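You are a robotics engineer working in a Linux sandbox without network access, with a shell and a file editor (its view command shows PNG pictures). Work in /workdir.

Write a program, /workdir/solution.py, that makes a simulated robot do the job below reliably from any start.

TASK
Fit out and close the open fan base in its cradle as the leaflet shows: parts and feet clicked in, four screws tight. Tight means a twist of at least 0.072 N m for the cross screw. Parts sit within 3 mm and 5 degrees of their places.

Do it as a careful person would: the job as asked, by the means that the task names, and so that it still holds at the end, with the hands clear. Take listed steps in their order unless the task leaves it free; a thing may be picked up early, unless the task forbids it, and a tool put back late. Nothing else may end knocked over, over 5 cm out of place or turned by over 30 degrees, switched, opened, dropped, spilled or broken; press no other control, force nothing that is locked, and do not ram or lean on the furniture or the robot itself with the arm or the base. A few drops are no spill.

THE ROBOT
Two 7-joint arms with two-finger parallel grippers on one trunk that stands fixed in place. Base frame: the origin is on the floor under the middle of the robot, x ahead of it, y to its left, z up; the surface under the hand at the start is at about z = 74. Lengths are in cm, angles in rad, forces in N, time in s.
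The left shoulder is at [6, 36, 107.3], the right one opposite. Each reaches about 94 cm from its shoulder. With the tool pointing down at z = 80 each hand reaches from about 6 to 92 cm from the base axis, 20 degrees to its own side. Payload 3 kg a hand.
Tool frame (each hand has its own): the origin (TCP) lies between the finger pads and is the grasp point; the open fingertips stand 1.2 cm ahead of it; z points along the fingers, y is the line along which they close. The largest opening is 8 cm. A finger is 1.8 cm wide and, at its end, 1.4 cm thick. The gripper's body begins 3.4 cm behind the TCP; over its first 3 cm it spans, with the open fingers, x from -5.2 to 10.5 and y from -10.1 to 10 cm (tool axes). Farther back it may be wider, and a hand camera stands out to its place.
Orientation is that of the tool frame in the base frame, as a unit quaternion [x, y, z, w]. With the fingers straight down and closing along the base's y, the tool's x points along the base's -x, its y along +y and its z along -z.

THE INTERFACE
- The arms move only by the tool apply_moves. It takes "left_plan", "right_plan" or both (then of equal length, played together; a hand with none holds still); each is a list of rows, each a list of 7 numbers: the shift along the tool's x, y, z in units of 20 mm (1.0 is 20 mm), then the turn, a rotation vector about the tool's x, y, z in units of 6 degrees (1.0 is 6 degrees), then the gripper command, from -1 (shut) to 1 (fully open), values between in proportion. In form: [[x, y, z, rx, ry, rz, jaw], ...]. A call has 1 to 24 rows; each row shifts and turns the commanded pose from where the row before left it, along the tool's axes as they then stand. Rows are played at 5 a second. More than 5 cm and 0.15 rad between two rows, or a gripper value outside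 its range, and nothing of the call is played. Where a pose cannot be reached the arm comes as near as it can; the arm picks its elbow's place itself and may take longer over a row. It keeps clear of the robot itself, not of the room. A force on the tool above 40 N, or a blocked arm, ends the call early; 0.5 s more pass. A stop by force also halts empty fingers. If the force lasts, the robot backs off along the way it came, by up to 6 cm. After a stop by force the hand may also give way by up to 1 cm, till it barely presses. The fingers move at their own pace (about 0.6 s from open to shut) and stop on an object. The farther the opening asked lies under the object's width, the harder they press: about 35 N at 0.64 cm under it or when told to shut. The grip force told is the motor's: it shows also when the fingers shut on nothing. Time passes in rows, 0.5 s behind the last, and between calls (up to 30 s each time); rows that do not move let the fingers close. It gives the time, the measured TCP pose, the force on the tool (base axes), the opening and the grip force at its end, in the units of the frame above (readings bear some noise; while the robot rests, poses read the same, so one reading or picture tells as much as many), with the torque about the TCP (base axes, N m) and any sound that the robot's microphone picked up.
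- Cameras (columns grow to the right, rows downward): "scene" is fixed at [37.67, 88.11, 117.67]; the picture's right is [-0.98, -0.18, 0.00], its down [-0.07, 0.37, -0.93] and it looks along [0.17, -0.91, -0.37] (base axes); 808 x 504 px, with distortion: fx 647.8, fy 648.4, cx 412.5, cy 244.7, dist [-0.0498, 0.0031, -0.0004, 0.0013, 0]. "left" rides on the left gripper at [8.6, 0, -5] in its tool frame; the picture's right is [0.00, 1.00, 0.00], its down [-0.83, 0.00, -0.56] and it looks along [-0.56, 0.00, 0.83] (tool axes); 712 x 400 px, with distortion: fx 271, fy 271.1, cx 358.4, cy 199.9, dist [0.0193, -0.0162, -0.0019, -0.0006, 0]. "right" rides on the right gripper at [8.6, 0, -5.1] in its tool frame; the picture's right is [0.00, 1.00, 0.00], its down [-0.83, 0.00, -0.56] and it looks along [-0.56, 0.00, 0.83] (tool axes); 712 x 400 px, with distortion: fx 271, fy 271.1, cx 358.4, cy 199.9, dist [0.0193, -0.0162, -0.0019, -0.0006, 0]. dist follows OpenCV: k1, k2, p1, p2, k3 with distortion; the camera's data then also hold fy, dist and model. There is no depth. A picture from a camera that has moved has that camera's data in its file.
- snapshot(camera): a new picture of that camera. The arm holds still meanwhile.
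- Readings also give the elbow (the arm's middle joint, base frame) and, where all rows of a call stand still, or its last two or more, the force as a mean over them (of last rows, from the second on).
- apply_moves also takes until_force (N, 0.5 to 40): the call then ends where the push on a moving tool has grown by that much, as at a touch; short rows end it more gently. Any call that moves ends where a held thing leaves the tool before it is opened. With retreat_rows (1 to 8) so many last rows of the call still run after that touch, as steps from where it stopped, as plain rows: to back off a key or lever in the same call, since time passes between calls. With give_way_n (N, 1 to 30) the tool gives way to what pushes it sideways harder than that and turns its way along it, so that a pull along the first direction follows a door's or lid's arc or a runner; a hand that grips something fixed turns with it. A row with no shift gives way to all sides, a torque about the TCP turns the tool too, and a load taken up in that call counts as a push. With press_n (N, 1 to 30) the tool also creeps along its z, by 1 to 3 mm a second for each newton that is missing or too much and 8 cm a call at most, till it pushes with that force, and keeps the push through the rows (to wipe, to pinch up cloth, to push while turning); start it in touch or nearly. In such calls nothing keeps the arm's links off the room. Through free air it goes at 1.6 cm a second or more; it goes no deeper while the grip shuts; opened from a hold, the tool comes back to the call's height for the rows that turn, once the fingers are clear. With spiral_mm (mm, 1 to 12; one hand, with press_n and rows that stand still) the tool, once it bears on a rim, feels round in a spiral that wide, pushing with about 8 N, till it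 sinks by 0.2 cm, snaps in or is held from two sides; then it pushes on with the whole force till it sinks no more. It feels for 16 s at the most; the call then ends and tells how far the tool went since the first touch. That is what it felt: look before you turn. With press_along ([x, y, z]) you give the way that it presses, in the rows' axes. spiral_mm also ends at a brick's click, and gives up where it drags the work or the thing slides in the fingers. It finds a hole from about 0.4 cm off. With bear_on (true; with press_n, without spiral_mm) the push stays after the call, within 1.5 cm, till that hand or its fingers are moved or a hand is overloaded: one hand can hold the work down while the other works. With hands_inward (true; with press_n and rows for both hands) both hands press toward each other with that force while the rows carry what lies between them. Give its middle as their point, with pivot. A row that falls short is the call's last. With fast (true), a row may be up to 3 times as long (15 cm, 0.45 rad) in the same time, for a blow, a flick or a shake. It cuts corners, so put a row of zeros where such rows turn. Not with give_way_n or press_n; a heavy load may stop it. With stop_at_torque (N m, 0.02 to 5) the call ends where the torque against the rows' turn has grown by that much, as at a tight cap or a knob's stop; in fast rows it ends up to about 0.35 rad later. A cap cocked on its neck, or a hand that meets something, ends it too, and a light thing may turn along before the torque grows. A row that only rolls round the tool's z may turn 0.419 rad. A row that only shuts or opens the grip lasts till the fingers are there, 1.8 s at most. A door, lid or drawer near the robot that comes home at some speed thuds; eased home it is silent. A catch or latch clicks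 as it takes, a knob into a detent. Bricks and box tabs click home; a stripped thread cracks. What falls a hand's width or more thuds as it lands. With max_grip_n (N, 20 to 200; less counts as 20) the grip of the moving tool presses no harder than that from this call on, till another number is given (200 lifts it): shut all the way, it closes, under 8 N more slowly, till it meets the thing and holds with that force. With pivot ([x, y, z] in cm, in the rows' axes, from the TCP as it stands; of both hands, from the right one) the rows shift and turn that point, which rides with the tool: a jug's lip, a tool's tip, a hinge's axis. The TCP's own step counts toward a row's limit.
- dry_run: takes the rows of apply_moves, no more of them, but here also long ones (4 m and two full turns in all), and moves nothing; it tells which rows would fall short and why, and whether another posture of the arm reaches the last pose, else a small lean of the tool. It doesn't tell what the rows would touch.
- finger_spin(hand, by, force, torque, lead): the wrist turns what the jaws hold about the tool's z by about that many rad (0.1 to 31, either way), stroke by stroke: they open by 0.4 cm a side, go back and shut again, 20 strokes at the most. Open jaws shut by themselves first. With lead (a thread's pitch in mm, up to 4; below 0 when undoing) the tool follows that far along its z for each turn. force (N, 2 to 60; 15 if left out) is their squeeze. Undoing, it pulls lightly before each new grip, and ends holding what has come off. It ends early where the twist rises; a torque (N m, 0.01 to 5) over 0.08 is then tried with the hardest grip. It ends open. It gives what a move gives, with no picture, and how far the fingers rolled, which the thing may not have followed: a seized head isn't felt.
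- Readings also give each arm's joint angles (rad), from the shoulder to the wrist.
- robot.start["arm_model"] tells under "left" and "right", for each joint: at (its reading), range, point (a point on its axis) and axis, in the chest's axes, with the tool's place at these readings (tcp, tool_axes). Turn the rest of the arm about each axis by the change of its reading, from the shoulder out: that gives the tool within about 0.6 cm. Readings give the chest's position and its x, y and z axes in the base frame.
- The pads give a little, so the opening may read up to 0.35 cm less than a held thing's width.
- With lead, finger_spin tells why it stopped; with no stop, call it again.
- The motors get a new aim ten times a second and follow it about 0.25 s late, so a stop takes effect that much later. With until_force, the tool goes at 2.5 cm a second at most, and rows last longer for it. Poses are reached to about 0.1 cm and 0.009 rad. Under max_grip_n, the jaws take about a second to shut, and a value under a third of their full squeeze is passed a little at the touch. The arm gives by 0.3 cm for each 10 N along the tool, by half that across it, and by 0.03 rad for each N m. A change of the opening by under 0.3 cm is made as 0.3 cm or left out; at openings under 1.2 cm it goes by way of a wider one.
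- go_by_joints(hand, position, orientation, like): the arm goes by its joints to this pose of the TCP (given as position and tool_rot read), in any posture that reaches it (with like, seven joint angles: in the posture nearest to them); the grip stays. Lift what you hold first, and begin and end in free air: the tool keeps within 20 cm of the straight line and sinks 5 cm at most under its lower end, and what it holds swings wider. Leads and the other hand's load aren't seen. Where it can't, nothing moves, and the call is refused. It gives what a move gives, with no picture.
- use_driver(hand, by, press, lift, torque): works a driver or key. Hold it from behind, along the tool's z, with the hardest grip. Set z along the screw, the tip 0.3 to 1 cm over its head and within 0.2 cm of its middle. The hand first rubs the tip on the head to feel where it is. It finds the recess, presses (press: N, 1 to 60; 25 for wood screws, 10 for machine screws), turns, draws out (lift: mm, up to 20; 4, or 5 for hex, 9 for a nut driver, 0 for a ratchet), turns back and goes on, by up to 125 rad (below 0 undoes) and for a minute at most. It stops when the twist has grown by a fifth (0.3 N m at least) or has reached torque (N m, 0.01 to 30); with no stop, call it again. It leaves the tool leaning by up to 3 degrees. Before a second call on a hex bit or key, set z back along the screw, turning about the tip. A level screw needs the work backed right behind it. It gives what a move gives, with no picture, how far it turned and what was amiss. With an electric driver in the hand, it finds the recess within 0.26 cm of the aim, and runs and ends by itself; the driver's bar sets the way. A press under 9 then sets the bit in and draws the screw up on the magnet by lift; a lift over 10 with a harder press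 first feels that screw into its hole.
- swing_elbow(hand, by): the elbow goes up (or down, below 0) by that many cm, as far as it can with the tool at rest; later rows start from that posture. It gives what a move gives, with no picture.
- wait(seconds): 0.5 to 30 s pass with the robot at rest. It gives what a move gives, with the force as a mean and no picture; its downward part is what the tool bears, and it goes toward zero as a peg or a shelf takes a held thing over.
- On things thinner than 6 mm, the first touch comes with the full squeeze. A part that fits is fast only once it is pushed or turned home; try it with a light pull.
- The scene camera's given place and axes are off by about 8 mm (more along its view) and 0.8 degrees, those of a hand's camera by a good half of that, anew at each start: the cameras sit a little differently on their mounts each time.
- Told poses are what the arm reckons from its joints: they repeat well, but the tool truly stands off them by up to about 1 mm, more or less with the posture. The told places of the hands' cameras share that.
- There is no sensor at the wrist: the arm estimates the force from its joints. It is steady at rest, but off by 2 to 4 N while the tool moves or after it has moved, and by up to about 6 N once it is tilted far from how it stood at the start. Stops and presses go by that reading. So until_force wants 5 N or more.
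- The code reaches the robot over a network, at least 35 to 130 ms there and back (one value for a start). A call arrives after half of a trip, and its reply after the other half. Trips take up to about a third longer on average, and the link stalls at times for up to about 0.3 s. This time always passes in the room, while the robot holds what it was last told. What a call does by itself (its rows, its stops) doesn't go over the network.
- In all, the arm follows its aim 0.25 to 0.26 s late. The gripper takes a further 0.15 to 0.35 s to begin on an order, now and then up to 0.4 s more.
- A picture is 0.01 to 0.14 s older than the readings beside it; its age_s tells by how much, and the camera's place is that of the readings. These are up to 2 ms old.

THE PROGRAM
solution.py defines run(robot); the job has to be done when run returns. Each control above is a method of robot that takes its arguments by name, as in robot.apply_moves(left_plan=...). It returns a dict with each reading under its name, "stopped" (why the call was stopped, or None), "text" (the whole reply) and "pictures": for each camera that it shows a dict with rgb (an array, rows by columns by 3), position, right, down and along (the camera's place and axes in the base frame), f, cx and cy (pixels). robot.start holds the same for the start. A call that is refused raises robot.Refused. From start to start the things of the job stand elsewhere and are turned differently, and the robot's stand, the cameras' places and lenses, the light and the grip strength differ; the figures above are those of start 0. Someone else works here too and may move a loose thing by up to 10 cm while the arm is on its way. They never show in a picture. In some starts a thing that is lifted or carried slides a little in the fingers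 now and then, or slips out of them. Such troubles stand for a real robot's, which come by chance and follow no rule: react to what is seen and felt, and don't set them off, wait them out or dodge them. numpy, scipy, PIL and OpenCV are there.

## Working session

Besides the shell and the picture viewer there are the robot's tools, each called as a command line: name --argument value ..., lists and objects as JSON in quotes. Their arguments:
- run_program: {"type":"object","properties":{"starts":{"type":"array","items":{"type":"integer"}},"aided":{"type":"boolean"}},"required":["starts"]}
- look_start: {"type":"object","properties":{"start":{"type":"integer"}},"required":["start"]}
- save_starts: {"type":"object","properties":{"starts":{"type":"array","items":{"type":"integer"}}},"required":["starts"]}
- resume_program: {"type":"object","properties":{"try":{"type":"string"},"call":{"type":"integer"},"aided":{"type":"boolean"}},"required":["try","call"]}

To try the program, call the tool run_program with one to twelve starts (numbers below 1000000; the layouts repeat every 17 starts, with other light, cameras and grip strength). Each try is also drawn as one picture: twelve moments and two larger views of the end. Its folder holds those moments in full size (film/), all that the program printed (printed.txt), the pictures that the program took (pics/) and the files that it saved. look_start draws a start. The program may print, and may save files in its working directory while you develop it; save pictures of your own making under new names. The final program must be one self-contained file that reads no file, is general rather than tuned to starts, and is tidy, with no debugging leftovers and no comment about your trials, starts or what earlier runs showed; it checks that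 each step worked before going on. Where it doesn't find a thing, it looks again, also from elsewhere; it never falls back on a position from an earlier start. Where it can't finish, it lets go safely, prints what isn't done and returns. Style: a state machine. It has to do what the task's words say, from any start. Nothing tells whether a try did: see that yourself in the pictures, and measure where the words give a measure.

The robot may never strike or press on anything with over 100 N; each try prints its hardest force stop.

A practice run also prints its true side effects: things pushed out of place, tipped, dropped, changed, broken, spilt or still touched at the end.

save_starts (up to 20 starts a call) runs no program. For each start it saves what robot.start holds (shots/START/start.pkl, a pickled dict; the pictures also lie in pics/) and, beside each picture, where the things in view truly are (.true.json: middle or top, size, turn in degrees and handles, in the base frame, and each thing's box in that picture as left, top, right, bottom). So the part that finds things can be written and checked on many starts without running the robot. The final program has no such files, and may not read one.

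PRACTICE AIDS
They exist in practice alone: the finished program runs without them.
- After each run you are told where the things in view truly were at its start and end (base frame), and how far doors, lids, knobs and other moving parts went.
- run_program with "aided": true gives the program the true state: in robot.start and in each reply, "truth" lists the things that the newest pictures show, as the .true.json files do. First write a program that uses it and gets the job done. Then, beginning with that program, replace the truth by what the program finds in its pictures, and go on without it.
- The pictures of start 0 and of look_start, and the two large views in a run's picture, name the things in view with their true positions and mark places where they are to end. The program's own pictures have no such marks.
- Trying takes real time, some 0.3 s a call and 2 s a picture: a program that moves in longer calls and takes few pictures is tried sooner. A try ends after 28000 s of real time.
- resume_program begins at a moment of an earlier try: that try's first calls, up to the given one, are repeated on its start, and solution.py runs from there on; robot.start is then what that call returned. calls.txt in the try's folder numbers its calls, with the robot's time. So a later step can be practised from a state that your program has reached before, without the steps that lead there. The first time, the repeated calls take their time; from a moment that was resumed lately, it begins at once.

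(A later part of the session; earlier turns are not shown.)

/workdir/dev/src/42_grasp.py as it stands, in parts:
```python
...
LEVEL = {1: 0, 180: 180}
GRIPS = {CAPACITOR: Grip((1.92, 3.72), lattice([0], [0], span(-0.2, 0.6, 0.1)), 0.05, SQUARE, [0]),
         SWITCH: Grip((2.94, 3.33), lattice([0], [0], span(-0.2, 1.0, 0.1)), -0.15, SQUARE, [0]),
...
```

```bash
cd /workdir/dev; cat src/50_hands.py src/60_job.py
```

```text
# ---------------------------------------------------------------------------------- handling

class Missing(Trouble):
    """A thing is not where it was last seen."""


class Bench:
    """What is known of the bench, and the ways of looking at and handling the things on it."""

    def __init__(self, robot):
        self.arms = [Arm(robot, 'left'), Arm(robot, 'right')]
        self.cradle = self.base = None
        self.things = []                       # loose on the bench
        self.fitted = []                       # in the base, with poses in its frame
        self.maps = {}

    def count(self, shape):
        return sum(thing.shape is shape for thing in self.fitted)

    def ground(self, things=None):
        things = self.things if things is None else things
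        key = self.cradle, self.base, len(self.fitted), *(thing.pose for thing in things)
        if key not in self.maps:
            solids = [s for thing in things for s in thing.solids]
            solids += [self.base(s) for thing in self.fitted for s in thing.solids]
            self.maps = dict(list(self.maps.items())[-3:])
            self.maps[key] = Ground(self.cradle, self.count(PLATE), solids)
        return self.maps[key]

    def ground_round(self, thing):
        return self.ground([other for other in self.things if other is not thing])

    def park(self, arm):
        if not arm.parked:
            arm.follow(arm.route(self.ground(), np.array([38.0, 50 * arm.sign, 108]), np.zeros(3)))
            arm.parked = True

    def travel(self, arm, pos, angles):
        """Only one arm is over the bench at a time."""
        self.park(self.arms[arm is self.arms[0]])
        arm.parked = False
        arm.follow(arm.route(self.ground(), pos, angles))

    def look(self, arm, pos, angles):
        if not arm.load:
            arm.grip(8.0)
        self.travel(arm, pos, angles)
        return arm.shoot()

    def look_down_at(self, arm, point, angles, distance):
        pos = within_reach(arm, point - sight_line(angles, 0, -15) * distance - hand_rot(angles) @ CAMERA.p, angles)
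        return self.look(arm, pos + UP * max(0, 1 - arm.headroom(self.ground(), pos, angles)), angles)

    def inspect(self, thing):
        """Measures a thing from close by, from a second side if need be. False if it is not there."""
        shape, yaws = thing.shape, []
        ground = self.ground_round(thing)
        support = self.ground([other for other in self.things if other.shape is PLATE and other is not thing])
        for _ in range(2):
            plans = [plan_looks(arm, ground, thing.pose.p, 1 if shape.radius < 5 else 1.7, yaws) for arm in self.arms]
            cost, arm, stations, angles = min(plans, key=lambda plan: plan[0])
            if cost > 500:
                break
            yaws.append(angles[0])
            views = [self.look(arm, pos, angles) for pos in stations]
            for view in views:
                view.ground = ground
            seen = locate(shape, views, support, thing.pose.p, 0.7 + 0.1 * shape.width, tries=8)
            if seen.score > SEEN:
                level = seen.pose.tilt < (6 if shape in (SCREW, FOOT) else 20)
                thing.pose = Pose(seen.pose.p, rot('Z', seen.pose.yaw)) if level else seen.pose
                return True
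            if seen.score < 0.27:
                break
        return False

    def measure_base(self, arm, angles):
        """The base has play in its cradle: finds it anew by its bosses, with the hand turned as given."""
        for distance in (10.5, 14):
            ends = sorted(self.base([(0, 10, RIM_TOP), (0, -9.5, RIM_TOP)]), key=lambda end: apart(end, arm.pos))
            views = [self.look_down_at(arm, end, angles, distance) for end in ends]
            bosses = find_spots(views, 'boss', self.base, BOSSES, 0.9)
            change, good = solve(lambda x: misses(bosses, slid(self.base, *x[:3]).moved(x[3] * UP)),
                                 np.array([0.5, 0.5, 0.04, 0.03]))
            if good >= 3:
                self.base = slid(self.base, *change[:3])
                return
        raise Trouble('the bosses of the base were not seen')

    def fetch(self, shape):
        """The handiest loose thing of a shape, freshly measured."""
        arm = min(self.arms, key=lambda arm: arm.parked)
        things = [thing for thing in self.things if thing.shape is shape]
        if not things:
            raise Missing(f'no {shape.name} was found')
        return self.confirm(min(things, key=lambda thing: thing.pose.tilt + apart(thing.pose.p, arm.shoulder)))

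    def confirm(self, thing):
        if not self.inspect(thing):
            raise Missing(f'the {thing.shape.name} is not where it was')
        return thing

    def plan(self, thing, spots, yaws=ANY_SPIN, most_lean=None, arms=None):
        ground = self.ground_round(thing)
        upright = bool(most_lean) or thing.pose.tilt < 6
        picks = [pick for arm in arms or self.arms for pick in plan_picks(arm, ground, thing, upright)]
        return plan_move(sorted(picks, key=lambda pick: pick.cost), ground, thing.shape, np.array(spots), yaws, most_lean)

    def take(self, thing, pick):
        arm, shape, pose = pick.arm, thing.shape, thing.pose
        arm.grip(pick.opening)
        self.travel(arm, pick.pos + 2.5 * UP, pick.angles)
        view = arm.shoot()
        view.ground = self.ground_round(thing)
        if view.shows(pose(shape.points)).mean() > 0.6:
            seen = recheck(shape, [view], pose, (0.12, 0.12, 0.01, 0.05, 0.05, 0.5))
            if seen.score < 0.25:
                raise Missing(f'the {shape.name} is not where it was')
            pose = seen.pose if seen.score > SEEN else pose
        tool = pose @ pick.hold.inv()
        arm.settle(tool.p + 2.5 * UP, hand_angles(tool.R, pick.angles[0]))
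        if arm.touch(2.5, force=8) and arm.pos[2] > tool.p[2] + 0.3:
            raise Missing(f'the fingers met something on their way to the {shape.name}')
        off = tool.R.T @ (tool.p - arm.tool.p)
        arm.grip(0.0)
        if abs(arm.width - pick.width) > 0.15 + 0.06 * pick.width:
            arm.grip(pick.opening)
            raise Missing(f'the fingers did not get hold of the {shape.name}')
        self.things.remove(thing)
        arm.pick, arm.load = pick, Thing(shape, pick.hold.moved(off * [1, 0, 1]), 1.0)
        arm.rise(1.5, step=0.5)

    def release(self, arm, spare=0.6):
        """Opens the hand and lifts it clear. Gives the thing as it stood at that moment."""
        thing = Thing(arm.load.shape, arm.tool @ arm.load.pose, 1.0)
        arm.load = None
        arm.grip(max(arm.width + spare, 1.4))
        arm.rise(2.5, step=1.0)
        return thing

    def offer(self, arm, mouth, depth, mark=None, nudge=(0, 0, 0)):
        """Lowers the load's tip into an opening till it touches. Gives how deep it went.

        The mouth is the tip's pose at the opening's top; where a mark shows the opening, it is corrected.
        """
        pos, angles = arm.placing(mouth)
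        self.travel(arm, pos + 0.5 * UP + hand_rot(angles) @ [-0.55, 0, -0.7], angles)
        view = arm.shoot()
        if arm.width < arm.pick.width - 0.45:
            raise Missing(f'the {arm.load.shape.name} has left the fingers')
        arm.load = follow_load(arm.load, view)
        hole = find_spot(view, mark, Pose(), mouth.p, 0.7) if mark else None
        if hole is not None:
            mouth.p = hole
        pos, angles = arm.placing(mouth)
        arm.settle(pos + 0.35 * UP + rot('Z', angles[0]) @ nudge, angles)
        arm.touch(depth + 0.9)
        return mouth.p[2] - arm.tip[2]

    def insert(self, arm, find_mouth, depth, mark=None, press=None):
        """Puts the load into an opening: till it is in by more than half the depth, or till it clicks."""
        for nudge in [(0, 0, 0)] * 2 + list(ring(0.12, 0, 4)[[0, 2, 1, 3]]) + list(ring(0.22, 0, 2)):
            sunk = self.offer(arm, find_mouth(), depth, mark, nudge)
            if arm.press(press, 8) if press and sunk > depth - 0.45 else not press and sunk > 0.55 * depth:
                return self.release(arm)
            arm.load.pose = arm.load.pose.moved(arm.tool.R[2] * sunk)
            arm.rise(1.6)
        raise Trouble(f'the {arm.load.shape.name} did not go in')

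    def set_down(self, arm, pos, angles):
        self.travel(arm, pos + 1.5 * UP, angles)
        arm.touch(2.3)
        self.things.append(self.release(arm))

    def shift(self, thing):
        """Moves a thing to where it is out of the way and easier to take, and turns it toward upright."""
        if thing.shape is SCREW:
            rack = [hole for hole in SCREW_RACK
                    if all(apart(self.cradle(hole), other.pose.p) > 2.5 for other in self.things)]
            in_rack = apart(self.cradle(SCREW_RACK), thing.pose.p).min() < 0.5
            move = rack and not in_rack and self.plan(thing, self.cradle(rack) - 0.35 * UP, most_lean=66)
            if move:
                arm = move.pick.arm
                self.take(thing, move.pick)
                mouth = Pose(arm.cradle(rack[move.spot]), move.turn)
                self.things.append(self.insert(arm, lambda: mouth, 0.45, 'hole'))
                return
        spots = free_spots(self.cradle, self.ground_round(thing), thing)
        move = self.plan(thing, spots)
        if move:
            arm = move.pick.arm
            self.take(thing, move.pick)
            lift = (thing.shape.tip - thing.shape.corners) @ move.turn[2]
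            tip = Pose(spots[move.spot] + lift.max() * UP, move.turn)
            self.offer(arm, tip, 0.0)
            self.things.append(self.release(arm))
            return
        near = [other for other in self.things if other is not thing and other.shape.radius < 5
                and apart(other.pose.p, thing.pose.p) < 10]
        if not near:
            raise Trouble(f'no hand can take the {thing.shape.name}')
        self.blocker = min(near, key=lambda other: apart(other.pose.p, thing.pose.p))


# ---------------------------------------------------------------------------------- the job

STOCK = {PLATE: 1, DRIVER: 1, CAPACITOR: 1, TERMINAL: 1, SWITCH: 1, FOOT: 3, SCREW: 4}
# The parts in the leaflet's order: the mouth of each pocket, and the yaws at which the part may sit.
POCKETS = {CAPACITOR: ((0, 5.6, 77.8), [0]), SWITCH: ((0, -0.4, 77.8), [0, 180]), TERMINAL: ((0, -5.9, 77.8), [0, 180])}


class Job(Bench):
    """The state machine. Each state does one step and checks it; next_state reads off what is left."""

    def __init__(self, robot):
        super().__init__(robot)
        self.first_views = [View(robot.start['pictures'][arm.side], arm) for arm in self.arms]
        self.surveys = 0
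        self.surveyed = False
        self.blocker = None
        self.screws = ['out'] * len(SCREW_HOLES)             # then 'loose', 'down' and 'tight'
        self.given_up = set()

    def next_state(self):
        driving = any(arm.load and arm.load.shape is DRIVER for arm in self.arms)
        if not self.cradle:
            return self.find_cradle
        if driving:
            return self.tighten if 'down' in self.screws and self.tighten not in self.given_up else self.return_driver
        if any(arm.load for arm in self.arms):
            return self.put_back
        if not self.surveyed:
            return self.survey
        if self.blocker:
            return self.make_room
        if not all(map(self.count, POCKETS)):
            return self.fit_part
        if not self.count(PLATE):
            return self.fit_plate
        if 'loose' in self.screws:
            return self.run_down
        if 'out' in self.screws:
            return self.set_screw
        if 'down' in self.screws:
            return self.take_driver
        if self.count(FOOT) < STOCK[FOOT]:
            return self.fit_foot
        return None

    def find_cradle(self):
        views = self.first_views or [arm.shoot() for arm in self.arms]
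        self.first_views = None
        cradle, score = find_cradle(views)
        if score < 0.45:
            for arm in self.arms:
                arm.go(np.array([55.0, 16 * arm.sign, arm.pos[2] + 3]))
            raise Trouble('the cradle was not seen')
        self.cradle = self.base = cradle

    def survey(self):
        """Both hands tour the bench, each time a little elsewhere; the first tour also calibrates the cameras."""
        aside = ring(2.5 * min(self.surveys, 1), 0, 5)[2 * self.surveys % 5]
        self.surveys += 1
        views = []
        for arm in sorted(self.arms[::-1], key=lambda arm: arm.parked):
            tour = [self.look(arm, *station(arm, self.cradle.moved(aside), *stop)) for stop in TOURS[arm.side]]
            if not arm.cradle:
                cradle, base, good = calibrate(arm, tour, self.cradle)
                if good < 25:
                    arm.mount = Pose()
                    raise Trouble(f'the {arm.side} camera did not make out the cradle')
                self.cradle, self.base, arm.cradle = cradle, base, cradle
            views += tour
        survey = Survey(views, self.cradle, self.count(PLATE))
        self.things, self.blocker = [], None
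        for shape, total in STOCK.items():
            wanted = total - self.count(shape)
            for thing in survey.find(shape, wanted, self.things):
                if wanted and (thing.score > SURE or thing.score > MAYBE and self.inspect(thing)):
                    self.things.append(thing)
                    wanted -= 1
        self.surveyed = True

    def make_room(self):
        thing, self.blocker = self.blocker, None
        self.shift(self.confirm(thing))

    def put_back(self):
        arm = next(arm for arm in self.arms if arm.load)
        self.set_down(arm, arm.pick.pos, arm.pick.angles)

    def fit_part(self):
        shape = next(shape for shape in POCKETS if not self.count(shape))
        mouth, yaws = POCKETS[shape]
        part = self.fetch(shape)
        move = self.plan(part, [self.base(mouth) - 0.8 * UP], yaws, most_lean=33)
        if not move:
            return self.shift(part)
        arm, turn = move.pick.arm, rot('Z', round(Pose(R=move.turn).yaw / 180) * 180)
        self.take(part, move.pick)

        def find_mouth():
            self.measure_base(arm, move.angles)
            return self.base @ Pose(mouth, turn)
        self.fitted.append(Thing(shape, self.base.inv() @ self.insert(arm, find_mouth, 0.7, press=25).pose, 1.0))

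    def fit_plate(self):
        plate = next((thing for thing in self.things if thing.shape is PLATE), None)
        for thing in self.things:
            if plate and thing is not plate and any(plate.covers(p, 0.6) for p in thing.pose(thing.shape.corners)):
                self.blocker = thing
                return
        plate = self.fetch(PLATE)
        move = self.plan(plate, [self.base(PLATE_TOP * UP)], [self.base.yaw], most_lean=33)
        if not move:
            return self.shift(plate)
        arm = move.pick.arm
        self.measure_base(arm, move.angles)
        self.take(plate, move.pick)
        mouth = self.base.moved(RIM_TOP * UP)
        for _ in range(4):
            sunk = self.offer(arm, mouth, 0.3)
            if sunk < 0.2:
                arm.press(10, 4, spiral_mm=3)
                sunk = RIM_TOP - arm.tip[2]
            if sunk > 0.2:
                break
            arm.rise(2.0)
        self.release(arm)
        self.fitted.append(Thing(PLATE, Pose(PLATE_TOP * UP), 1.0))
        self.measure_plate(arm, move.angles)

    def measure_plate(self, arm, angles):
        views = [self.look_down_at(arm, end, angles, 13) for end in self.base([(0, 7, RIM_TOP), (0, -7, RIM_TOP)])]
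        seen = recheck(PLATE, views, self.base.moved(PLATE_TOP * UP), (0.3, 0.3, 0.1, 1.5, 1.5, 2))
        self.base = Pose.level(*seen.pose.p[:2], seen.pose.yaw)
        return seen

    def set_screw(self):
        holes = [i for i, stage in enumerate(self.screws) if stage == 'out']
        mouths = self.base(SCREW_HOLES[holes] + PLATE_TOP * UP)
        screw = self.fetch(SCREW)
        move = self.plan(screw, mouths - 0.6 * UP, most_lean=30)
        if not move:
            return self.shift(screw)
        self.take(screw, move.pick)
        mouth = Pose(mouths[move.spot], move.turn)
        self.insert(move.pick.arm, lambda: mouth, 0.6, 'eye')
        self.base = self.base.moved(mouth.p - mouths[move.spot])
        self.fitted.append(Thing(SCREW, Pose(SCREW_HOLES[holes[move.spot]] + 79.9 * UP), 1.0))
        self.screws[holes[move.spot]] = 'loose'

    def run_down(self):
        """Spins a loose screw down with the fingertips, which ride just above the rim."""
        index = self.screws.index('loose')
        pose = self.base @ Pose(SCREW_HOLES[index] + 79.9 * UP)
        pos = at_height(pose.p, RIM_TOP + 3.7)
        arm = max(self.arms, key=lambda arm: min(arm.posture(pos, np.zeros(3))[0], 3) - arm.parked)
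        arm.grip(1.8)
        self.travel(arm, pos, np.array([self.base.yaw, 0, 0]))
        seen = recheck(SCREW, [arm.shoot()], pose, (0.25, 0.25, 0.03, 2, 2, 0.1))
        head = seen.pose(0.5 * UP) if seen.score > 0.3 else pose.p
        arm.settle(at_height(head, RIM_TOP + 2.4), arm.angles)
        arm.touch(1.8)
        rim = arm.tool.p[2]
        arm.settle(at_height(head, rim + 0.14), np.zeros(3))
        start = heading(pos - arm.shoulder) + arm.twist_range.mean() + 132
        arm.roll(arm.angles[0] - start)
        for _ in range(10):
            arm.grip(0.0)
            arm.roll(264)
            arm.grip(1.8)
            arm.roll(-264)
        arm.rise(1.2)
        arm.grip(0.0)
        arm.touch(1.6)
        height = arm.tool.p[2] - rim
        arm.rise(2.0)
        if height > 0.55:
            raise Trouble('a screw did not go down')
        self.screws[index] = 'down'

    def swivel(self, arm, spot, angles, pitch):
        """Stands the screwdriver on its tip and turns the hand about the pads to another pitch."""
        hold = arm.load.pose
        self.travel(arm, spot + 1.5 * UP - hand_rot(angles) @ hold(DRIVER.tip), angles)
        if not arm.touch(3.0):
            raise Trouble('the screwdriver did not meet the holder')
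        arm.press(8, 3)
        turn = pitch - angles[1]
        calls = int(np.ceil(abs(turn) / 8))
        pads = Pose((0, 0, 0.3))
        for _ in range(calls):
            arm.press(8, 4, turn=(0, -turn / calls / 4, 0), pivot=pads.p.tolist())
            arm.load.pose = pads @ Pose(R=rot('Y', turn / calls)) @ pads.inv() @ arm.load.pose
        arm.rise(3.0)

    def take_driver(self):
        driver = self.fetch(DRIVER)
        above = self.base(SCREW_HOLES + (PLATE_TOP + 20) * UP)
        arms = [arm for arm in self.arms if arm.posture(above, np.zeros(3))[0].min() > 0.5]
        spot = self.cradle([2.5, -21.2, HOLDER_TOP])
        move = self.plan(driver, [spot], most_lean=100, arms=arms)
        if not move:
            raise Trouble('no hand can take the screwdriver')
        self.take(driver, move.pick)
        self.stand = spot, move.angles
        self.swivel(move.pick.arm, spot, move.angles, 0)

    def tighten(self):
        arm = next(arm for arm in self.arms if arm.load)
        index = self.screws.index('down')
        screw = self.base @ Pose(SCREW_HOLES[index] + 79.42 * UP)
        angles = np.array([heading(screw.p - arm.shoulder) + arm.twist_range.mean() + 110, 0, 0])
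        self.travel(arm, screw(2.8 * UP) - hand_rot(angles) @ arm.load.pose(DRIVER.tip), angles)
        view = arm.shoot()
        arm.load = follow_load(arm.load, view)
        arm.load = recheck(DRIVER, [view.in_hand()], arm.load.pose, (0.2, 0.2, 0.05, 2, 2, 0.1))
        seen = recheck(SCREW, [view], screw, (0.25, 0.25, 0.01, 0.1, 0.1, 0.1))
        turn = rot('Z', Pose(R=hand_rot(angles) @ arm.load.pose.R).yaw)
        arm.settle(*arm.placing(Pose(seen.pose(1.9 * UP), turn)))
        arm.touch(2.0, force=5)
        moments, levels = [], []
        for _ in range(30):
            arm.press(9, 2, turn=-3 * arm.tool.R[2], pivot=arm.load.pose(DRIVER.tip).tolist())
            moments.append(arm.read('moment')[2])
            levels.append(arm.tip[2])
            if len(moments) > 5 and np.mean(moments[-3:]) - np.mean(moments[:-3]) > 0.3:
                self.screws[index] = 'tight'
                break
        arm.rise(3.0)
        if self.screws[index] != 'tight':
            raise Trouble('the screwdriver did not get a screw tight')

    def return_driver(self):
        arm = next(arm for arm in self.arms if arm.load)
        spot, angles = self.stand
        self.swivel(arm, spot, angles * [1, 0, 0], angles[1] - 8 * np.sign(angles[1]))
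        self.travel(arm, arm.pick.pos + 5 * UP, arm.pick.angles)
        arm.touch(6.0)
        self.things.append(self.release(arm, 1.2))

    def fit_foot(self):
        holes = [hole for hole in FOOT_HOLES if not any(t.shape is FOOT and apart(t.pose.p, hole) < 1 for t in self.fitted)]
        mouths = self.base(holes + PLATE_TOP * UP)
        foot = self.fetch(FOOT)
        move = self.plan(foot, mouths - 0.4 * UP, most_lean=24)
        if not move:
            return self.shift(foot)
        self.take(foot, move.pick)
        mouth = Pose(mouths[move.spot], move.turn)
        self.insert(move.pick.arm, lambda: mouth, 0.25, 'eye', press=25)
        self.base = self.base.moved(mouth.p - mouths[move.spot])
        self.fitted.append(Thing(FOOT, Pose(holes[move.spot] + 80.4 * UP), 1.0))

    def recover(self, trouble):
        for arm in self.arms:
            if arm.load and arm.width < arm.pick.width - 0.45:
                arm.load, self.surveyed = None, False
            if not arm.parked:
                arm.sync()
                arm.rise(2.0)
        if isinstance(trouble, Missing):
            self.surveyed = False

    def run(self):
        failures = collections.Counter()
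        for _ in range(90):
            state = self.next_state()
            if state is None or state in self.given_up:
                break
            try:
                self.step(state)
            except (Trouble, self.arms[0].robot.Refused) as trouble:
                print(f'{state.__name__}: {trouble}')
                failures[state] += 1
                if failures[state] >= 4:
                    self.given_up.add(state)
                self.recover(trouble)
        for arm in self.arms:
            self.park(arm)

    def step(self, state):
        state()


def run(robot):
    Job(robot).run()
```

```bash
cd /workdir/dev; cat rec.py mk.sh ed.py off.py par.sh; cat t12.py t5.py
```

```text
# ---- dev recorder
import pickle as _pk, sys as _sys, time as _time, traceback as _tb
np.set_printoptions(precision=2,suppress=True,linewidth=200)
_LOG=[]; _F=[None]; _J=[None]; _N=[0]; _T=[0.]
def log(*a):
    if _F[0] is None: _F[0]=open('log.txt','w')
    print('%d t%.0f'%(_N[0],_T[0]),*['%.2f'%x if isinstance(x,float) else x for x in a],file=_F[0],flush=True)
def ps(p): return '%s r%s'%(p.p,Rotation.from_matrix(p.R).as_euler('ZYX',degrees=True).round(1))
def hs(p): return '%s z%s'%(p.p,np.degrees([np.arctan2(p.R[0,2],-p.R[2,2]),p.R[1,2]]).round(1))
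def wrapm(cls,name,after,before=None):
    f=cls[name] if isinstance(cls,dict) else getattr(cls,name)
    def g(*a,**k):
        if before: before(*a,**k)
        r=f(*a,**k)
        if after: after(r,*a,**k)
        return r
    g.__name__=name
    if isinstance(cls,dict): cls[name]=g
    else: setattr(cls,name,g)
def _shot(v,self):
    _N[0]+=1; v.n=_N[0]
    fr=_sys._getframe(2); names=[]
    while fr: names.append(fr.f_code.co_name); fr=fr.f_back
    J=_J[0]
    _LOG.append(dict(n=_N[0],side=self.side,tag=[n for n in names if n not in('g','<listcomp>','look')][:3],reply={k:x for k,x in self.reply.items() if k not in('pictures','text','arm_model','truth')},mount=np.r_[self.mount.p,Rotation.from_matrix(self.mount.R).as_rotvec()],told=v.told.p,jaw=self.jaw,
        load=self.load and (self.load.shape.name,self.load.pose.p,self.load.pose.R),base=J and J.base and (J.base.p,J.base.R),cradle=J and J.cradle and (J.cradle.p,J.cradle.R)))
    _pk.dump(_LOG,open('views.pkl','wb'))
wrapm(Arm,'shoot',_shot)
def _played(r,self,rows,**o):
    _N[0]+=-(-len(rows)//24); _T[0]=self.reply['t']
    h=[l for l in self.reply['text'].splitlines() if 'heard' in l or 'since the first' in l]
    if h or (not r and 'until_force' not in o): log('  !',h,self.reply['stopped'],'' if r or self.reply['stopped'] else self.reply['text'][-300:])
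wrapm(Arm,'play',_played)
st=lambda a:'%s tcp %s tip %s F%s M%s w%.2f'%(a.side[0],a.tool.p,a.load and a.tip,a.read('force').round(1),a.read('moment'),a.width)
wrapm(Arm,'touch',lambda r,a,*x,**k:log('  touch',r,st(a)))
wrapm(Arm,'press',lambda r,a,*x,**k:log('  press',r,st(a)))
wrapm(Arm,'settle',lambda r,a,p,an:log('  settle',a.tool.p,'err',a.tool.p-p,np.round(an,1)))
wrapm(Arm,'roll',lambda r,a,t:t>0 and log('  roll',st(a)))
wrapm(Bench,'inspect',lambda r,b,t:log(' inspect',t.shape.name,r,ps(t.pose),'tilt %.0f'%t.pose.tilt))
wrapm(Bench,'measure_base',lambda r,b,*a:log(' base',ps(b.base)))
wrapm(Bench,'plan',lambda m,b,t,*a,**k:log(' plan',m and '%s cost %.1f lean %d spin %d pick %s %s open %.1f hold %s -> spot %d %s'%(m.pick.arm.side,m.cost,m.pick.lean,m.pick.spin,m.pick.pos,m.pick.angles.round(),m.pick.opening,m.pick.hold.p,m.spot,m.angles.round())))
wrapm(Bench,'take',lambda r,b,t,p:log(' took',t.shape.name,p.arm.width,hs(p.arm.load.pose)))
wrapm(Bench,'offer',lambda r,b,a,m,*x,**k:log(' offer',m.p,'sunk',float(r)))
G_=globals()
def _who(): return _sys._getframe(3).f_code.co_name
wrapm(G_,'locate',lambda r,s,v,*a,**k:k and log('  locate',[x.n for x in v],float(r.score)))
wrapm(G_,'recheck',lambda r,s,v,p,*a,**k:log('  recheck',_who(),[x.n for x in v],s.name,float(r.score),'d',r.pose.p-p.p,ps(r.pose)))
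wrapm(G_,'follow_load',lambda r,l,v,*a,**k:log('  load',float(r.score),hs(l.pose),'->',hs(r.pose),'SLID' if np.linalg.norm(r.pose.p-l.pose.p)>.2 else ''))
wrapm(G_,'find_spot',lambda r,v,k,f,p,rad:_who() in('offer',) and log('  spot',v.n,k,None if r is None else r-f(p)))
wrapm(Survey,'find',lambda r,s,sh,n,k:n and log(' found',sh.name,n,[(round(float(t.score),2),t.pose.p.round(1).tolist()) for t in r[:n+2]]))
_SH={s.name:s for s in STOCK}
class _P(_pk.Pickler):
    def persistent_id(s,o):
        if isinstance(o,Shape): return ('s',o.name)
        if isinstance(o,Arm): return ('a',o.side)
        if isinstance(o,Pose): return ('p',o.p.tolist(),o.R.tolist())
        if isinstance(o,Thing): return ('t',id(o),dict(o.__dict__))
        if isinstance(o,Pick): return ('k',tuple(o))
        if isinstance(o,Move): return ('m',tuple(o))
def _state(J,state):
    _J[0]=J; log('STATE',state.__name__,'cpu %.0f'%_time.process_time())
    d={k:v for k,v in J.__dict__.items() if k not in('arms','maps','first_views','given_up','robot')}
    _P(open('state%d.pkl'%_N[0],'wb')).dump((d,[{k:v for k,v in a.__dict__.items() if k not in('robot','reply')} for a in J.arms]))
wrapm(Job,'step',None,_state)
wrapm(Job,'recover',None,lambda J,t:log('TROUBLE',t))
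RESUME=None
def run(robot):
    try:
        if RESUME:
            import base64,io
            J=Job.__new__(Job); Bench.__init__(J,robot); J.first_views=None; J.given_up=set(); memo={}
            class U(_pk.Unpickler):
                def persistent_load(s,i):
                    if i[0]=='t':
                        t=memo.setdefault(i[1],Thing.__new__(Thing)); t.__dict__.update(i[2]); return t
                    return _SH[i[1]] if i[0]=='s' else J.arms[i[1]=='right'] if i[0]=='a' else Pose(i[1],np.array(i[2])) if i[0]=='p' else (Pick if i[0]=='k' else Move)(*i[1])
            d,A=U(io.BytesIO(base64.b64decode(RESUME[1]))).load(); J.__dict__.update(d); _N[0]=RESUME[0]
            for a,x in zip(J.arms,A): a.__dict__.update(x)
        else: J=Job(robot)
        J.run(); log('END',[t.shape.name for t in J.fitted],J.screws); print('END',len(J.fitted),J.screws,'t %.0f'%_T[0])
    except Exception: log(_tb.format_exc()); print(_tb.format_exc()[-600:])
#!/bin/bash
# mk.sh [final | RUNDIR CALL]
cd /workdir/dev
if [ "$1" = final ]; then cat src/*.py > ../solution.py; exit; fi
cat src/*.py rec.py > ../solution.py
if [ -n "$2" ]; then echo "RESUME=($2,'$(base64 -w0 ../runs/$1/state$2.pkl)')" >> ../solution.py; fi
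python -c "exec(open('/workdir/solution.py').read())"
def edit(p,*pairs):
    p='/workdir/dev/src/'+p; s=open(p).read()
    for a,b in pairs:
        assert s.count(a)==1,(p,s.count(a),a); s=s.replace(a,b)
    open(p,'w').write(s)
def between(p,a,b,new):
    p='/workdir/dev/src/'+p; s=open(p).read(); i=s.index(a); j=s.index(b,i+1) if b else len(s)
    open(p,'w').write(s[:i]+new+s[j:])
import glob,pickle,numpy as np,types,json,cv2,time,sys,os
for f in sorted(glob.glob('/workdir/dev/src/*.py')): exec(compile(open(f).read(),f,'exec'))
from lay import things
np.set_printoptions(precision=2,suppress=True,linewidth=200)
def save(f,img): cv2.imwrite(f,np.ascontiguousarray(np.clip(img,0,255).astype(np.uint8)[...,::-1]))
def tile(ims,cols,f='/tmp/a.png'):
    h=max(i.shape[0] for i in ims); w=max(i.shape[1] for i in ims)
    out=np.zeros((h*-(-len(ims)//cols),w*cols,3),np.uint8)
    for k,i in enumerate(ims): out[k//cols*h:k//cols*h+i.shape[0],k%cols*w:k%cols*w+i.shape[1]]=np.clip(i,0,255)
    save(f,out)
def start_views(s):
    rb=types.SimpleNamespace(start=pickle.load(open(f'/workdir/shots/{s}/start.pkl','rb')))
    A={h:Arm(rb,h) for h in('left','right')}
    return A,[View(rb.start['pictures'][h],A[h]) for h in A]
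def load_pic(f):
    d=json.load(open(f[:-4]+'.json')); d['rgb']=cv2.imread(f)[...,::-1]; return d
def load_run(d):
    """-> arms, views (each with .tag, .file)"""
    d=d if d.startswith('/') else glob.glob(f'/workdir/runs/{d}')[0]
    s=int(d.split('start')[-1])
    A,_=start_views(s%17)
    L=pickle.load(open(d+'/views.pkl','rb'))
    fs=[f for f in sorted(glob.glob(d+'/pics/*.png'),key=lambda f:int(os.path.basename(f).split('_')[0])) if not os.path.basename(f).startswith('000') and 'scene' not in f]
    V=[]
    for l,f in zip(L,fs):
        a=A[l['side']]; a.reply=l['reply']; v=View(load_pic(f),a); v.tag=l['tag']; v.file=f; v.log=l
        assert np.linalg.norm(v.told.p-l['told'])<.05,(f,v.told.p,l['told'])
        a.mount=Pose().moved(l['mount'][:3],l['mount'][3:]); V.append(v)
    return A,V
DATA={int(d.split('start')[-1]):d for d in glob.glob('/workdir/runs/02[01]_start*')}
def load_cal(s):
    A,V=load_run(DATA[s]); cal=pickle.load(open('/workdir/dev/cal.pkl','rb'))
    for h,a in A.items(): a.mount=Pose().moved(cal[s,h][0][:3],cal[s,h][0][3:]); a.cradle=Pose(*cal[s,h][1:3]); a.base=Pose(*cal[s,h][3:5])
    return A,V
def crop(v,c,r=2.0,n=200,draw=(),col=((255,0,0),(0,255,255),(255,255,0),(255,0,255))):
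    p=v.project(np.array(c,float)); R=r*v.scale(np.array(c,float)); k=n/(2*R)
    M=np.array([[k,0,n/2-k*p[0]],[0,k,n/2-k*p[1]]])
    im=np.clip(cv2.warpAffine(v.image,M,(n,n),flags=cv2.INTER_CUBIC),0,255).astype(np.uint8).copy()
    for P,cc in zip(draw,col*9):
        for q in (np.asarray(P).reshape(-1,2)-p)*k+n/2: cv2.circle(im,tuple(np.round(q*8).astype(int).tolist()),5,cc,-1,cv2.LINE_AA,3)
    return im
def label(im,t): cv2.putText(im,str(t),(2,12),0,.42,(255,255,255),1,cv2.LINE_AA); return im
#!/bin/bash
export OMP_NUM_THREADS=1; (python $1 0 1 2 3 4 5 7 8 > /tmp/o1 2>&1 &  python $1 9 10 11 12 13 14 15 16 > /tmp/o2 2>&1; wait); cat /tmp/o1 /tmp/o2
from off import *
KEY={'hanger plate':PLATE,'red screwdriver':DRIVER,'run capacitor':CAPACITOR,'terminal block':TERMINAL,'speed switch':SWITCH,'rubber foot':FOOT,'cross screw':SCREW}
POCK={CAPACITOR:5.6,SWITCH:-.4,TERMINAL:-5.9}
def world(s):
    f=f'/tmp/world{s}.pkl'
    A,V=load_cal(s); C=A['left'].cradle
    if not os.path.exists(f):
        pl=[t for t in things(s) if 'hanger' in t['name']][0]; pl=Thing(PLATE,Pose(at_height(pl['centre'],74.1),rot('Z',pl['yaw']+90)),1)
        G=Ground(C,False,pl.solids); K=[pl]
        for b in things(s):
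            W=[v for v in V if v.tag!='tour' and np.allclose(v.tag[1],b['centre'])]
            if W: K.append(locate(KEY[b['name']],W,G,np.array(b['centre']),1.5 if 'driver' in b['name'] else .8,8))
        pickle.dump([(k.shape.name,k.pose.p,k.pose.R) for k in K],open(f,'wb'))
    return A,C,[Thing([x for x in KEY.values() if x.name==n][0],Pose(p,R if Pose(p,R).tilt>8 else rot('Z',Pose(p,R).yaw)),1) for n,p,R in pickle.load(open(f,'rb'))]
def d(m): return 'NONE' if not m else '%s%.1f l%d p%s->%s'%(m.pick.arm.side[0],m.cost,m.pick.lean,m.pick.angles.round().astype(int),m.angles[:2].round().astype(int))
if __name__=='__main__':
 for s in map(int,sys.argv[1:]):
    A,C,K=world(s); out=[]; t0=time.time()
    for t in K:
        small=t.shape in(SCREW,FOOT)
        G=Ground(C,small,[x for k in K if k is not t and (t.shape not in(PLATE,DRIVER) or k.shape not in(SCREW,FOOT)) for x in k.solids])
        P=sorted([p for a in A.values() for p in plan_picks(a,G,t,True)],key=lambda p:p.cost)
        if t.shape is DRIVER: out.append('drv '+' '.join('%s%s'%(a.side[0],sorted({p.lean for p in P if p.arm is a},key=abs)[:1]) for a in A.values())); continue
        if t.shape in POCK: m=plan_move(P,G,t.shape,C([[0,POCK[t.shape],77]]),[0] if t.shape is CAPACITOR else [0,180],36)
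        elif t.shape is PLATE: m=plan_move(P,G,PLATE,C([[0,0,79.6]]),[0],36)
        else: m=plan_move(P,G,t.shape,C((SCREW_HOLES if t.shape is SCREW else FOOT_HOLES)+79.3*UP),most_lean=36)
        if not m or m.cost>6: out.append('%s t%d %s'%(t.shape.name[:4],t.pose.tilt,d(m)))
        if not m and t.shape is SCREW: m=plan_move(P,G,SCREW,C(SCREW_RACK-.3*UP),most_lean=66); out.append('RACK '+d(m))
        if not m:
            P=sorted([p for a in A.values() for p in plan_picks(a,G,t,False)],key=lambda p:p.cost)
            out.append('FREE '+d(plan_move(P,G,t.shape,free_spots(C,G,t))))
    print(s,' | '.join(out),'%.0fs'%(time.time()-t0),flush=True)
from off import *
def mk(k,p):
    if k=='capac': return Shape(k,[box(p[0],p[1],p[2],round_by=p[3])]+[box(p[4],.7,.06,(x,-2.25,p[6])) for x in(-p[5],p[5])])
    if k=='switch': return Shape(k,[box(p[0],p[1],p[2],round_by=p[3]),lathe((p[7],p[2]/2),(p[7],p[8]),count=6)@rot('Z',p[11]).T],[lathe((p[6],p[2]/2),(p[6],p[9]),at=c,count=12) for c in lattice([-p[4],p[4]],[-p[5],p[5]],[0])]+[lathe((p[10],p[8]),(p[10],p[8]+.01),count=12)])
    if k=='termi': return Shape(k,[box(p[0],p[1],p[2],round_by=p[3])]+[box(.1,2,.3,(x,0,p[2]/2+.15)) for x in(-.6,.6)],[lathe((p[6],p[2]/2),(p[6],p[7]),at=c,count=12) for c in lattice([-p[4],0,p[4]],[-p[5],p[5]],[0])])
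    if k=='foot': return Shape(k,[lathe((p[0],-p[2]/2),(p[1],p[2]/2)),lathe((p[3],-p[2]/2),(p[3],-p[2]/2-p[4]+.15),(p[5],-p[2]/2-p[4]),count=12)],step=.2)
    if k=='cross': return Shape(k,[lathe((p[0],p[1]),(p[0],p[2]),(p[3],p[4])),lathe((p[5],p[1]),(p[5],p[6]),count=12)],[lathe((p[7],p[4]),(p[7],p[4]+.005),count=16)],step=.12)
P0={'capac':[2,3.8,1.8,.35,.35,.4,.4],'switch':[3,3.4,1.9,.1,1.05,1.25,.3,.78,1.1,1.05,.3,30],'termi':[3.6,2,1.6,.08,1.2,.5,.27,.9],'foot':[.9,.8,1.35,.2,.55,.12],'cross':[.43,.42,.72,.37,.8,.22,-.8,.27]}
YAW={'capac':90,'switch':90,'termi':90,'foot':0,'cross':0}
def cases(k,S):
    out=[]
    for s in S:
        A,V=load_cal(s)
        for t in things(s):
            if k in t['name'] and t['tilt']<3:
                W=[v for v in V if v.tag!='tour' and np.allclose(v.tag[1],t['centre'])]
                if not W: continue
                for v in W: v.ground=Ground(v.arm.cradle)
                q=Pose(t['centre'],rot('Z',t['yaw']+YAW[k]))
                if k=='capac': q=q@Pose((0,.35,0))
                out.append((s,W,q))
    return out
def show(sh,W,q,r,n=200):
    o=[]
    for v in W:
        p,_,w=sh.outline(v,q); o.append(crop(v,q.p,r,n,[v.project(p[v.shows(p)])]))
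    return o
if __name__=='__main__':
  I=[]
  for k in P0:
    sh=mk(k,P0[k]); print(k,len(sh.points),[len(p) for p in sh.planes])
    for s,W,q in cases(k,(0,4))[:2]:
        t=time.time(); r=refine(sh,W,q,[.5]*3+[5]*3); print(s,q.p,r.p,'%.1f %.1f %.1f'%(q.yaw,r.yaw,r.tilt),rate(sh,W,q),rate(sh,W,r),'%.2f'%(time.time()-t),W[0].noise)
        I+=show(sh,W,r,sh.radius*1.15,300)
  tile(I,6)
```

```bash
cd /workdir/dev; sed -i 's/SQUARE, \[0\])/SQUARE, LEVEL)/' src/42_grasp.py; grep -n LEVEL src/42_grasp.py | head -5; cat ../runs/022_start5/log.txt; echo; cat ../runs/022_start0/log.txt | cut -c1-250; head -5 ../runs/022_start5/calls.txt | cut -c1-200; tail -3 ../runs/022_start5/calls.txt | cut -c1-200; ls ../runs/022_start5
```

```text
8:LEVEL = {1: 0, 180: 180}
9:GRIPS = {CAPACITOR: Grip((1.92, 3.72), lattice([0], [0], span(-0.2, 0.6, 0.1)), 0.05, SQUARE, LEVEL),
10:         SWITCH: Grip((2.94, 3.33), lattice([0], [0], span(-0.2, 1.0, 0.1)), -0.15, SQUARE, LEVEL),
11:         TERMINAL: Grip((3.52, 1.93), lattice([0], [0], span(-0.2, 0.9, 0.1)), -0.05, SQUARE, LEVEL),
12:         PLATE: Grip((2.8, 3.17), lattice([0], [0.45], span(0.2, 1.2, 0.1)), 0.2, [0, 180], LEVEL),
0 t0 STATE find_cradle cpu 1
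0 t0 STATE survey cpu 1
27 t50  found plate 1 [(0.87, [76.9, -8.3, 74.0])]
27 t50  found screwdriver 1 [(0.68, [65.5, -41.8, 75.4])]
27 t50  found capacitor 1 [(0.86, [61.8, 16.4, 74.9])]
27 t50  found terminal block 1 [(0.66, [58.8, 9.2, 74.8])]
27 t50  found switch 1 [(0.63, [78.0, 16.8, 75.0])]
27 t50  found foot 3 [(0.87, [76.9, -16.6, 75.2]), (0.75, [44.5, -6.6, 75.1]), (0.72, [47.8, -28.9, 75.1])]
27 t50  found screw 4 [(0.56, [70.5, -24.0, 74.8]), (0.55, [44.7, -25.1, 74.8]), (0.52, [48.3, -14.7, 74.8]), (0.45, [79.8, -8.5, 74.8]), (0.31, [66.0, -21.5, 76.0]), (0.3, [65.2, -11.7, 80.7])]
35 t82   locate [31, 33, 35] 0.65
35 t82  inspect screw True [ 70.47 -24.03  74.8 ] r[2.4 0.  0. ] tilt 0
41 t88   locate [37, 39, 41] 0.60
41 t88  inspect screw True [ 44.79 -25.15  74.79] r[-0.3  0.   0. ] tilt 0
47 t94   locate [43, 45, 47] 0.62
47 t94  inspect screw True [ 48.28 -14.73  74.78] r[1.4 0.  0. ] tilt 0
54 t105   locate [50, 52, 54] 0.62
54 t105  inspect screw True [79.76 -8.62 74.84] r[2.6 0.  0. ] tilt 0
54 t105 STATE fit_part cpu 19
62 t120   locate [58, 60, 62] 0.91
62 t120  inspect capacitor True [61.74 16.47 74.85] r[122.7   0.    0. ] tilt 0
62 t120 Traceback (most recent call last):
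  File "solution.py", line 1625, in run
    J.run(); log('END',[t.shape.name for t in J.fitted],J.screws); print('END',len(J.fitted),J.screws,'t %.0f'%_T[0])
    ~~~~~^^
  File "solution.py", line 1528, in run
    self.step(state)
    ~~~~~~~~~^^^^^^^
  File "solution.py", line 1559, in g
    r=f(*a,**k)
  File "solution.py", line 1539, in step
    state()
    ~~~~~^^
  File "solution.py", line 1351, in fit_part
    move = self.plan(part, [self.base(mouth) - 0.8 * UP], yaws, most_lean=33)
  File "solution.py", line 1559, in g
    r=f(*a,**k)
  File "solution.py", line 1162, in plan
    return plan_move(sorted(picks, key=lambda pick: pick.cost), ground, thing.shape, np.array(spots), yaws, most_lean)
  File "solution.py", line 1024, in plan_move
    bounds, rests = np.array(list(GRIPS[shape].rests.items())).T
                                  ^^^^^^^^^^^^^^^^^^^^^^^^
AttributeError: 'list' object has no attribute 'items'


0 t0 STATE find_cradle cpu 1
0 t0 STATE survey cpu 1
27 t48  found plate 1 [(0.85, [77.2, 11.0, 74.1])]
27 t48  found screwdriver 1 [(0.63, [56.6, -22.8, 75.4])]
27 t48  found capacitor 1 [(0.86, [66.1, 34.9, 74.9])]
27 t48  found terminal block 1 [(0.64, [46.0, 19.6, 74.9])]
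27 t48  found switch 1 [(0.78, [40.8, 10.5, 75.0])]
27 t48  found foot 3 [(0.84, [76.3, 8.2, 75.3]), (0.76, [73.2, -1.6, 75.1]), (0.7, [77.6, -5.3, 75.1])]
27 t48  found screw 4 [(0.54, [45.8, -16.2, 74.8]), (0.52, [44.8, -8.1, 74.8]), (0.44, [45.2, 8.5, 74.8]), (0.36, [78.0, 11.7, 76.0]), (0.32, [51.9, 23.9, 75.5]), (0.29, [66.0, -1.5, 76.0])]
33 t70   locate [29, 31, 33] 0.60
33 t70  inspect screw True [ 45.71 -16.25  74.79] r[-0.6  0.   0. ] tilt 0
39 t76   locate [35, 37, 39] 0.09
39 t76  inspect screw False [44.85 -8.08 74.79] r[ 1.2 -0.8 -0. ] tilt 1
45 t82   locate [41, 43, 45] 0.69
45 t82  inspect screw True [45.09  8.46 74.82] r[0.7 0.  0. ] tilt 0
51 t88   locate [47, 49, 51] 0.52
51 t88  inspect screw True [77.93 11.66 76.1 ] r[0. 0. 0.] tilt 0
57 t95   locate [53, 55, 57] 0.30
63 t102   locate [59, 61, 63] 0.27
63 t102  inspect screw False [51.92 23.94 75.53] r[ 0.9 -0.  80.2] tilt 80
69 t109   locate [65, 67, 69] 0.22
69 t109  inspect screw False [65.99 -1.49 75.98] r[  0.7  -0.8 179.9] tilt 179
75 t117   locate [71, 73, 75] 0.27
75 t117  inspect screw False [66.13 23.9  75.55] r[-16.5   0.1  80.6] tilt 81
82 t129   locate [78, 80, 82] 0.21
82 t129  inspect screw False [85.5  16.93 75.29] r[-177.9    0.    80.8] tilt 81
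88 t136   locate [84, 86, 88] 0.27
94 t143   locate [90, 92, 94] 0.27
94 t143  inspect screw False [52.59 -1.63 75.95] r[-0.7  0.4  0.1] tilt 0
100 t150   locate [96, 98, 100] 0.31
106 t159   locate [102, 104, 106] 0.22
106 t159  inspect screw False [73.76 21.2  74.43] r[-119.5   -0.    80.2] tilt 80
113 t169   locate [109, 111, 113] 0.25
113 t169  inspect screw False [75.12  1.11 74.43] r[-30.    0.   80.2] tilt 80
119 t175   locate [115, 117, 119] 0.29
125 t180   locate [121, 123, 125] 0.25
125 t180  inspect screw False [79.57  1.15 74.43] r[19.  0. 80.] tilt 80
131 t186   locate [127, 129, 131] 0.28
137 t191   locate [133, 135, 137] 0.29
137 t191  inspect screw False [85.58  3.63 75.99] r[ -2.3  -0.2 179.5] tilt 179
143 t198   locate [139, 141, 143] 0.22
143 t198  inspect screw False [66.62  8.23 75.57] r[55.9 -0.  80. ] tilt 80
149 t204   locate [145, 147, 149] 0.17
149 t204  inspect screw False [74.32  5.27 74.43] r[-103.     0.    80.5] tilt 80
155 t210   locate [151, 153, 155] 0.22
155 t210  inspect screw False [80.96  6.03 74.48] r[-38.1   0.   79.9] tilt 80
161 t216   locate [157, 159, 161] 0.22
161 t216  inspect screw False [79.02 21.52 74.44] r[-155.3    0.    80. ] tilt 80
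167 t222   locate [163, 165, 167] 0.24
167 t222  inspect screw False [77.02 18.88 74.45] r[-130.7   -0.1   80.3] tilt 80
167 t222 STATE fit_part cpu 28
173 t229   locate [169, 171, 173] 0.89
173 t229  inspect capacitor True [66.15 34.82 74.86] r[-170.9    0.     0. ] tilt 0
173 t229 Traceback (most recent call last):
  File "solution.py", line 1625, in run
    J.run(); log('END',[t.shape.name for t in J.fitted],J.screws); print('END',len(J.fitted),J.screws,'t %.0f'%_T[0])
    ~~~~~^^
  File "solution.py", line 1528, in run
    self.step(state)
    ~~~~~~~~~^^^^^^^
  File "solution.py", line 1559, in g
    r=f(*a,**k)
  File "solution.py", line 1539, in step
    state()
    ~~~~~^^
  File "solution.py", line 1351, in fit_part
    move = self.plan(part, [self.base(mouth) - 0.8 * UP], yaws, most_lean=33)
  File "solution.py", line 1559, in g
    r=f(*a,**k)
  File "solution.py", line 1162, in plan
    return plan_move(sorted(picks, key=lambda pick: pick.cost), ground, thing.shape, np.array(spots), yaws, most_lean)
  File "solution.py", line 1024, in plan_move
    bounds, rests = np.array(list(GRIPS[shape].rests.items())).T
                                  ^^^^^^^^^^^^^^^^^^^^^^^^
AttributeError: 'list' object has no attribute 'items'

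1 3.5 s apply_moves
2 5.2 s apply_moves
3 5.3 s snapshot
4 7.3 s apply_moves
5 7.4 s snapshot
60 118.4 s snapshot
61 120.2 s apply_moves
62 120.3 s snapshot
calls.txt
film
film.png
log.txt
pics
printed.txt
solution.py
state0.pkl
state54.pkl
views.pkl
```

```bash
cd /workdir/dev; time ./par.sh t12.py
```

```text
0 drv l[36] r[42] 22s
1 foot t174 NONE | FREE r27.3 l147 p[-14 -28   3]->[135  22] | foot t90 NONE | FREE l12.1 l-84 p[2 6 0]->[  0 -44] | drv l[] r[-78] 22s
2 capa t0 r6.0 l3 p[122   3   0]->[180   3] 19s
3 foot t90 NONE | FREE l21.2 l-99 p[-89  -8   1]->[-15  -2] | foot t91 NONE | FREE r11.5 l-87 p[183   4   0]->[ 15 -44] | drv l[] r[-81] 23s
4 scre t80 NONE | RACK NONE | FREE r21.5 l-75 p[85  6  0]->[15 -2] | scre t0 l6.1 l3 p[61  3  0]->[60  3] | foot t140 NONE | FREE l26.0 l120 p[-98 -20   0]->[-165    4] | foot t179 NONE | FREE l26.1 l135 p[-149  -44    0]->[-150   16] | drv l[] r[63] 32s
5 swit t0 NONE | FREE l10.9 l-45 p[-148  -45    0]->[ 90 -45] | drv l[] r[66] 25s
7 capa t0 l8.1 l-30 p[-61 -30   0]->[-90 -30] | drv l[] r[63] 26s
8 capa t0 l6.6 l-9 p[78 -9  0]->[-90  -9] | scre t0 r7.2 l-21 p[195 -21   0]->[165 -21] | drv l[] r[-75] 23s
9 scre t82 NONE | RACK NONE | FREE r20.8 l-78 p[189   5   0]->[15 -2] | foot t97 NONE | FREE r13.1 l-87 p[91 11  0]->[ 15 -44] | drv l[] r[-69] 17s
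10 drv l[36] r[-75] 19s
11 scre t0 l7.4 l-27 p[-194  -27    0]->[-165  -27] | foot t179 NONE | FREE l28.4 l-174 p[-91   6   0]->[-15 -50] | drv l[36] r[48] 26s
12 drv l[39] r[-66] 22s
13 swit t0 l6.1 l-33 p[-58 -33   0]->[-90 -33] | drv l[] r[-63] 23s
14 drv l[36] r[-66] 23s
15 drv l[36] r[-66] 22s
16 scre t0 r6.6 l0 p[92  0  0]->[90  0] | drv l[39] r[-66] 29s
real	3m17.620s
user	6m19.429s
sys	0m1.068s
```

```bash
cd /workdir/dev; ./mk.sh
```

```text
(no output)
```

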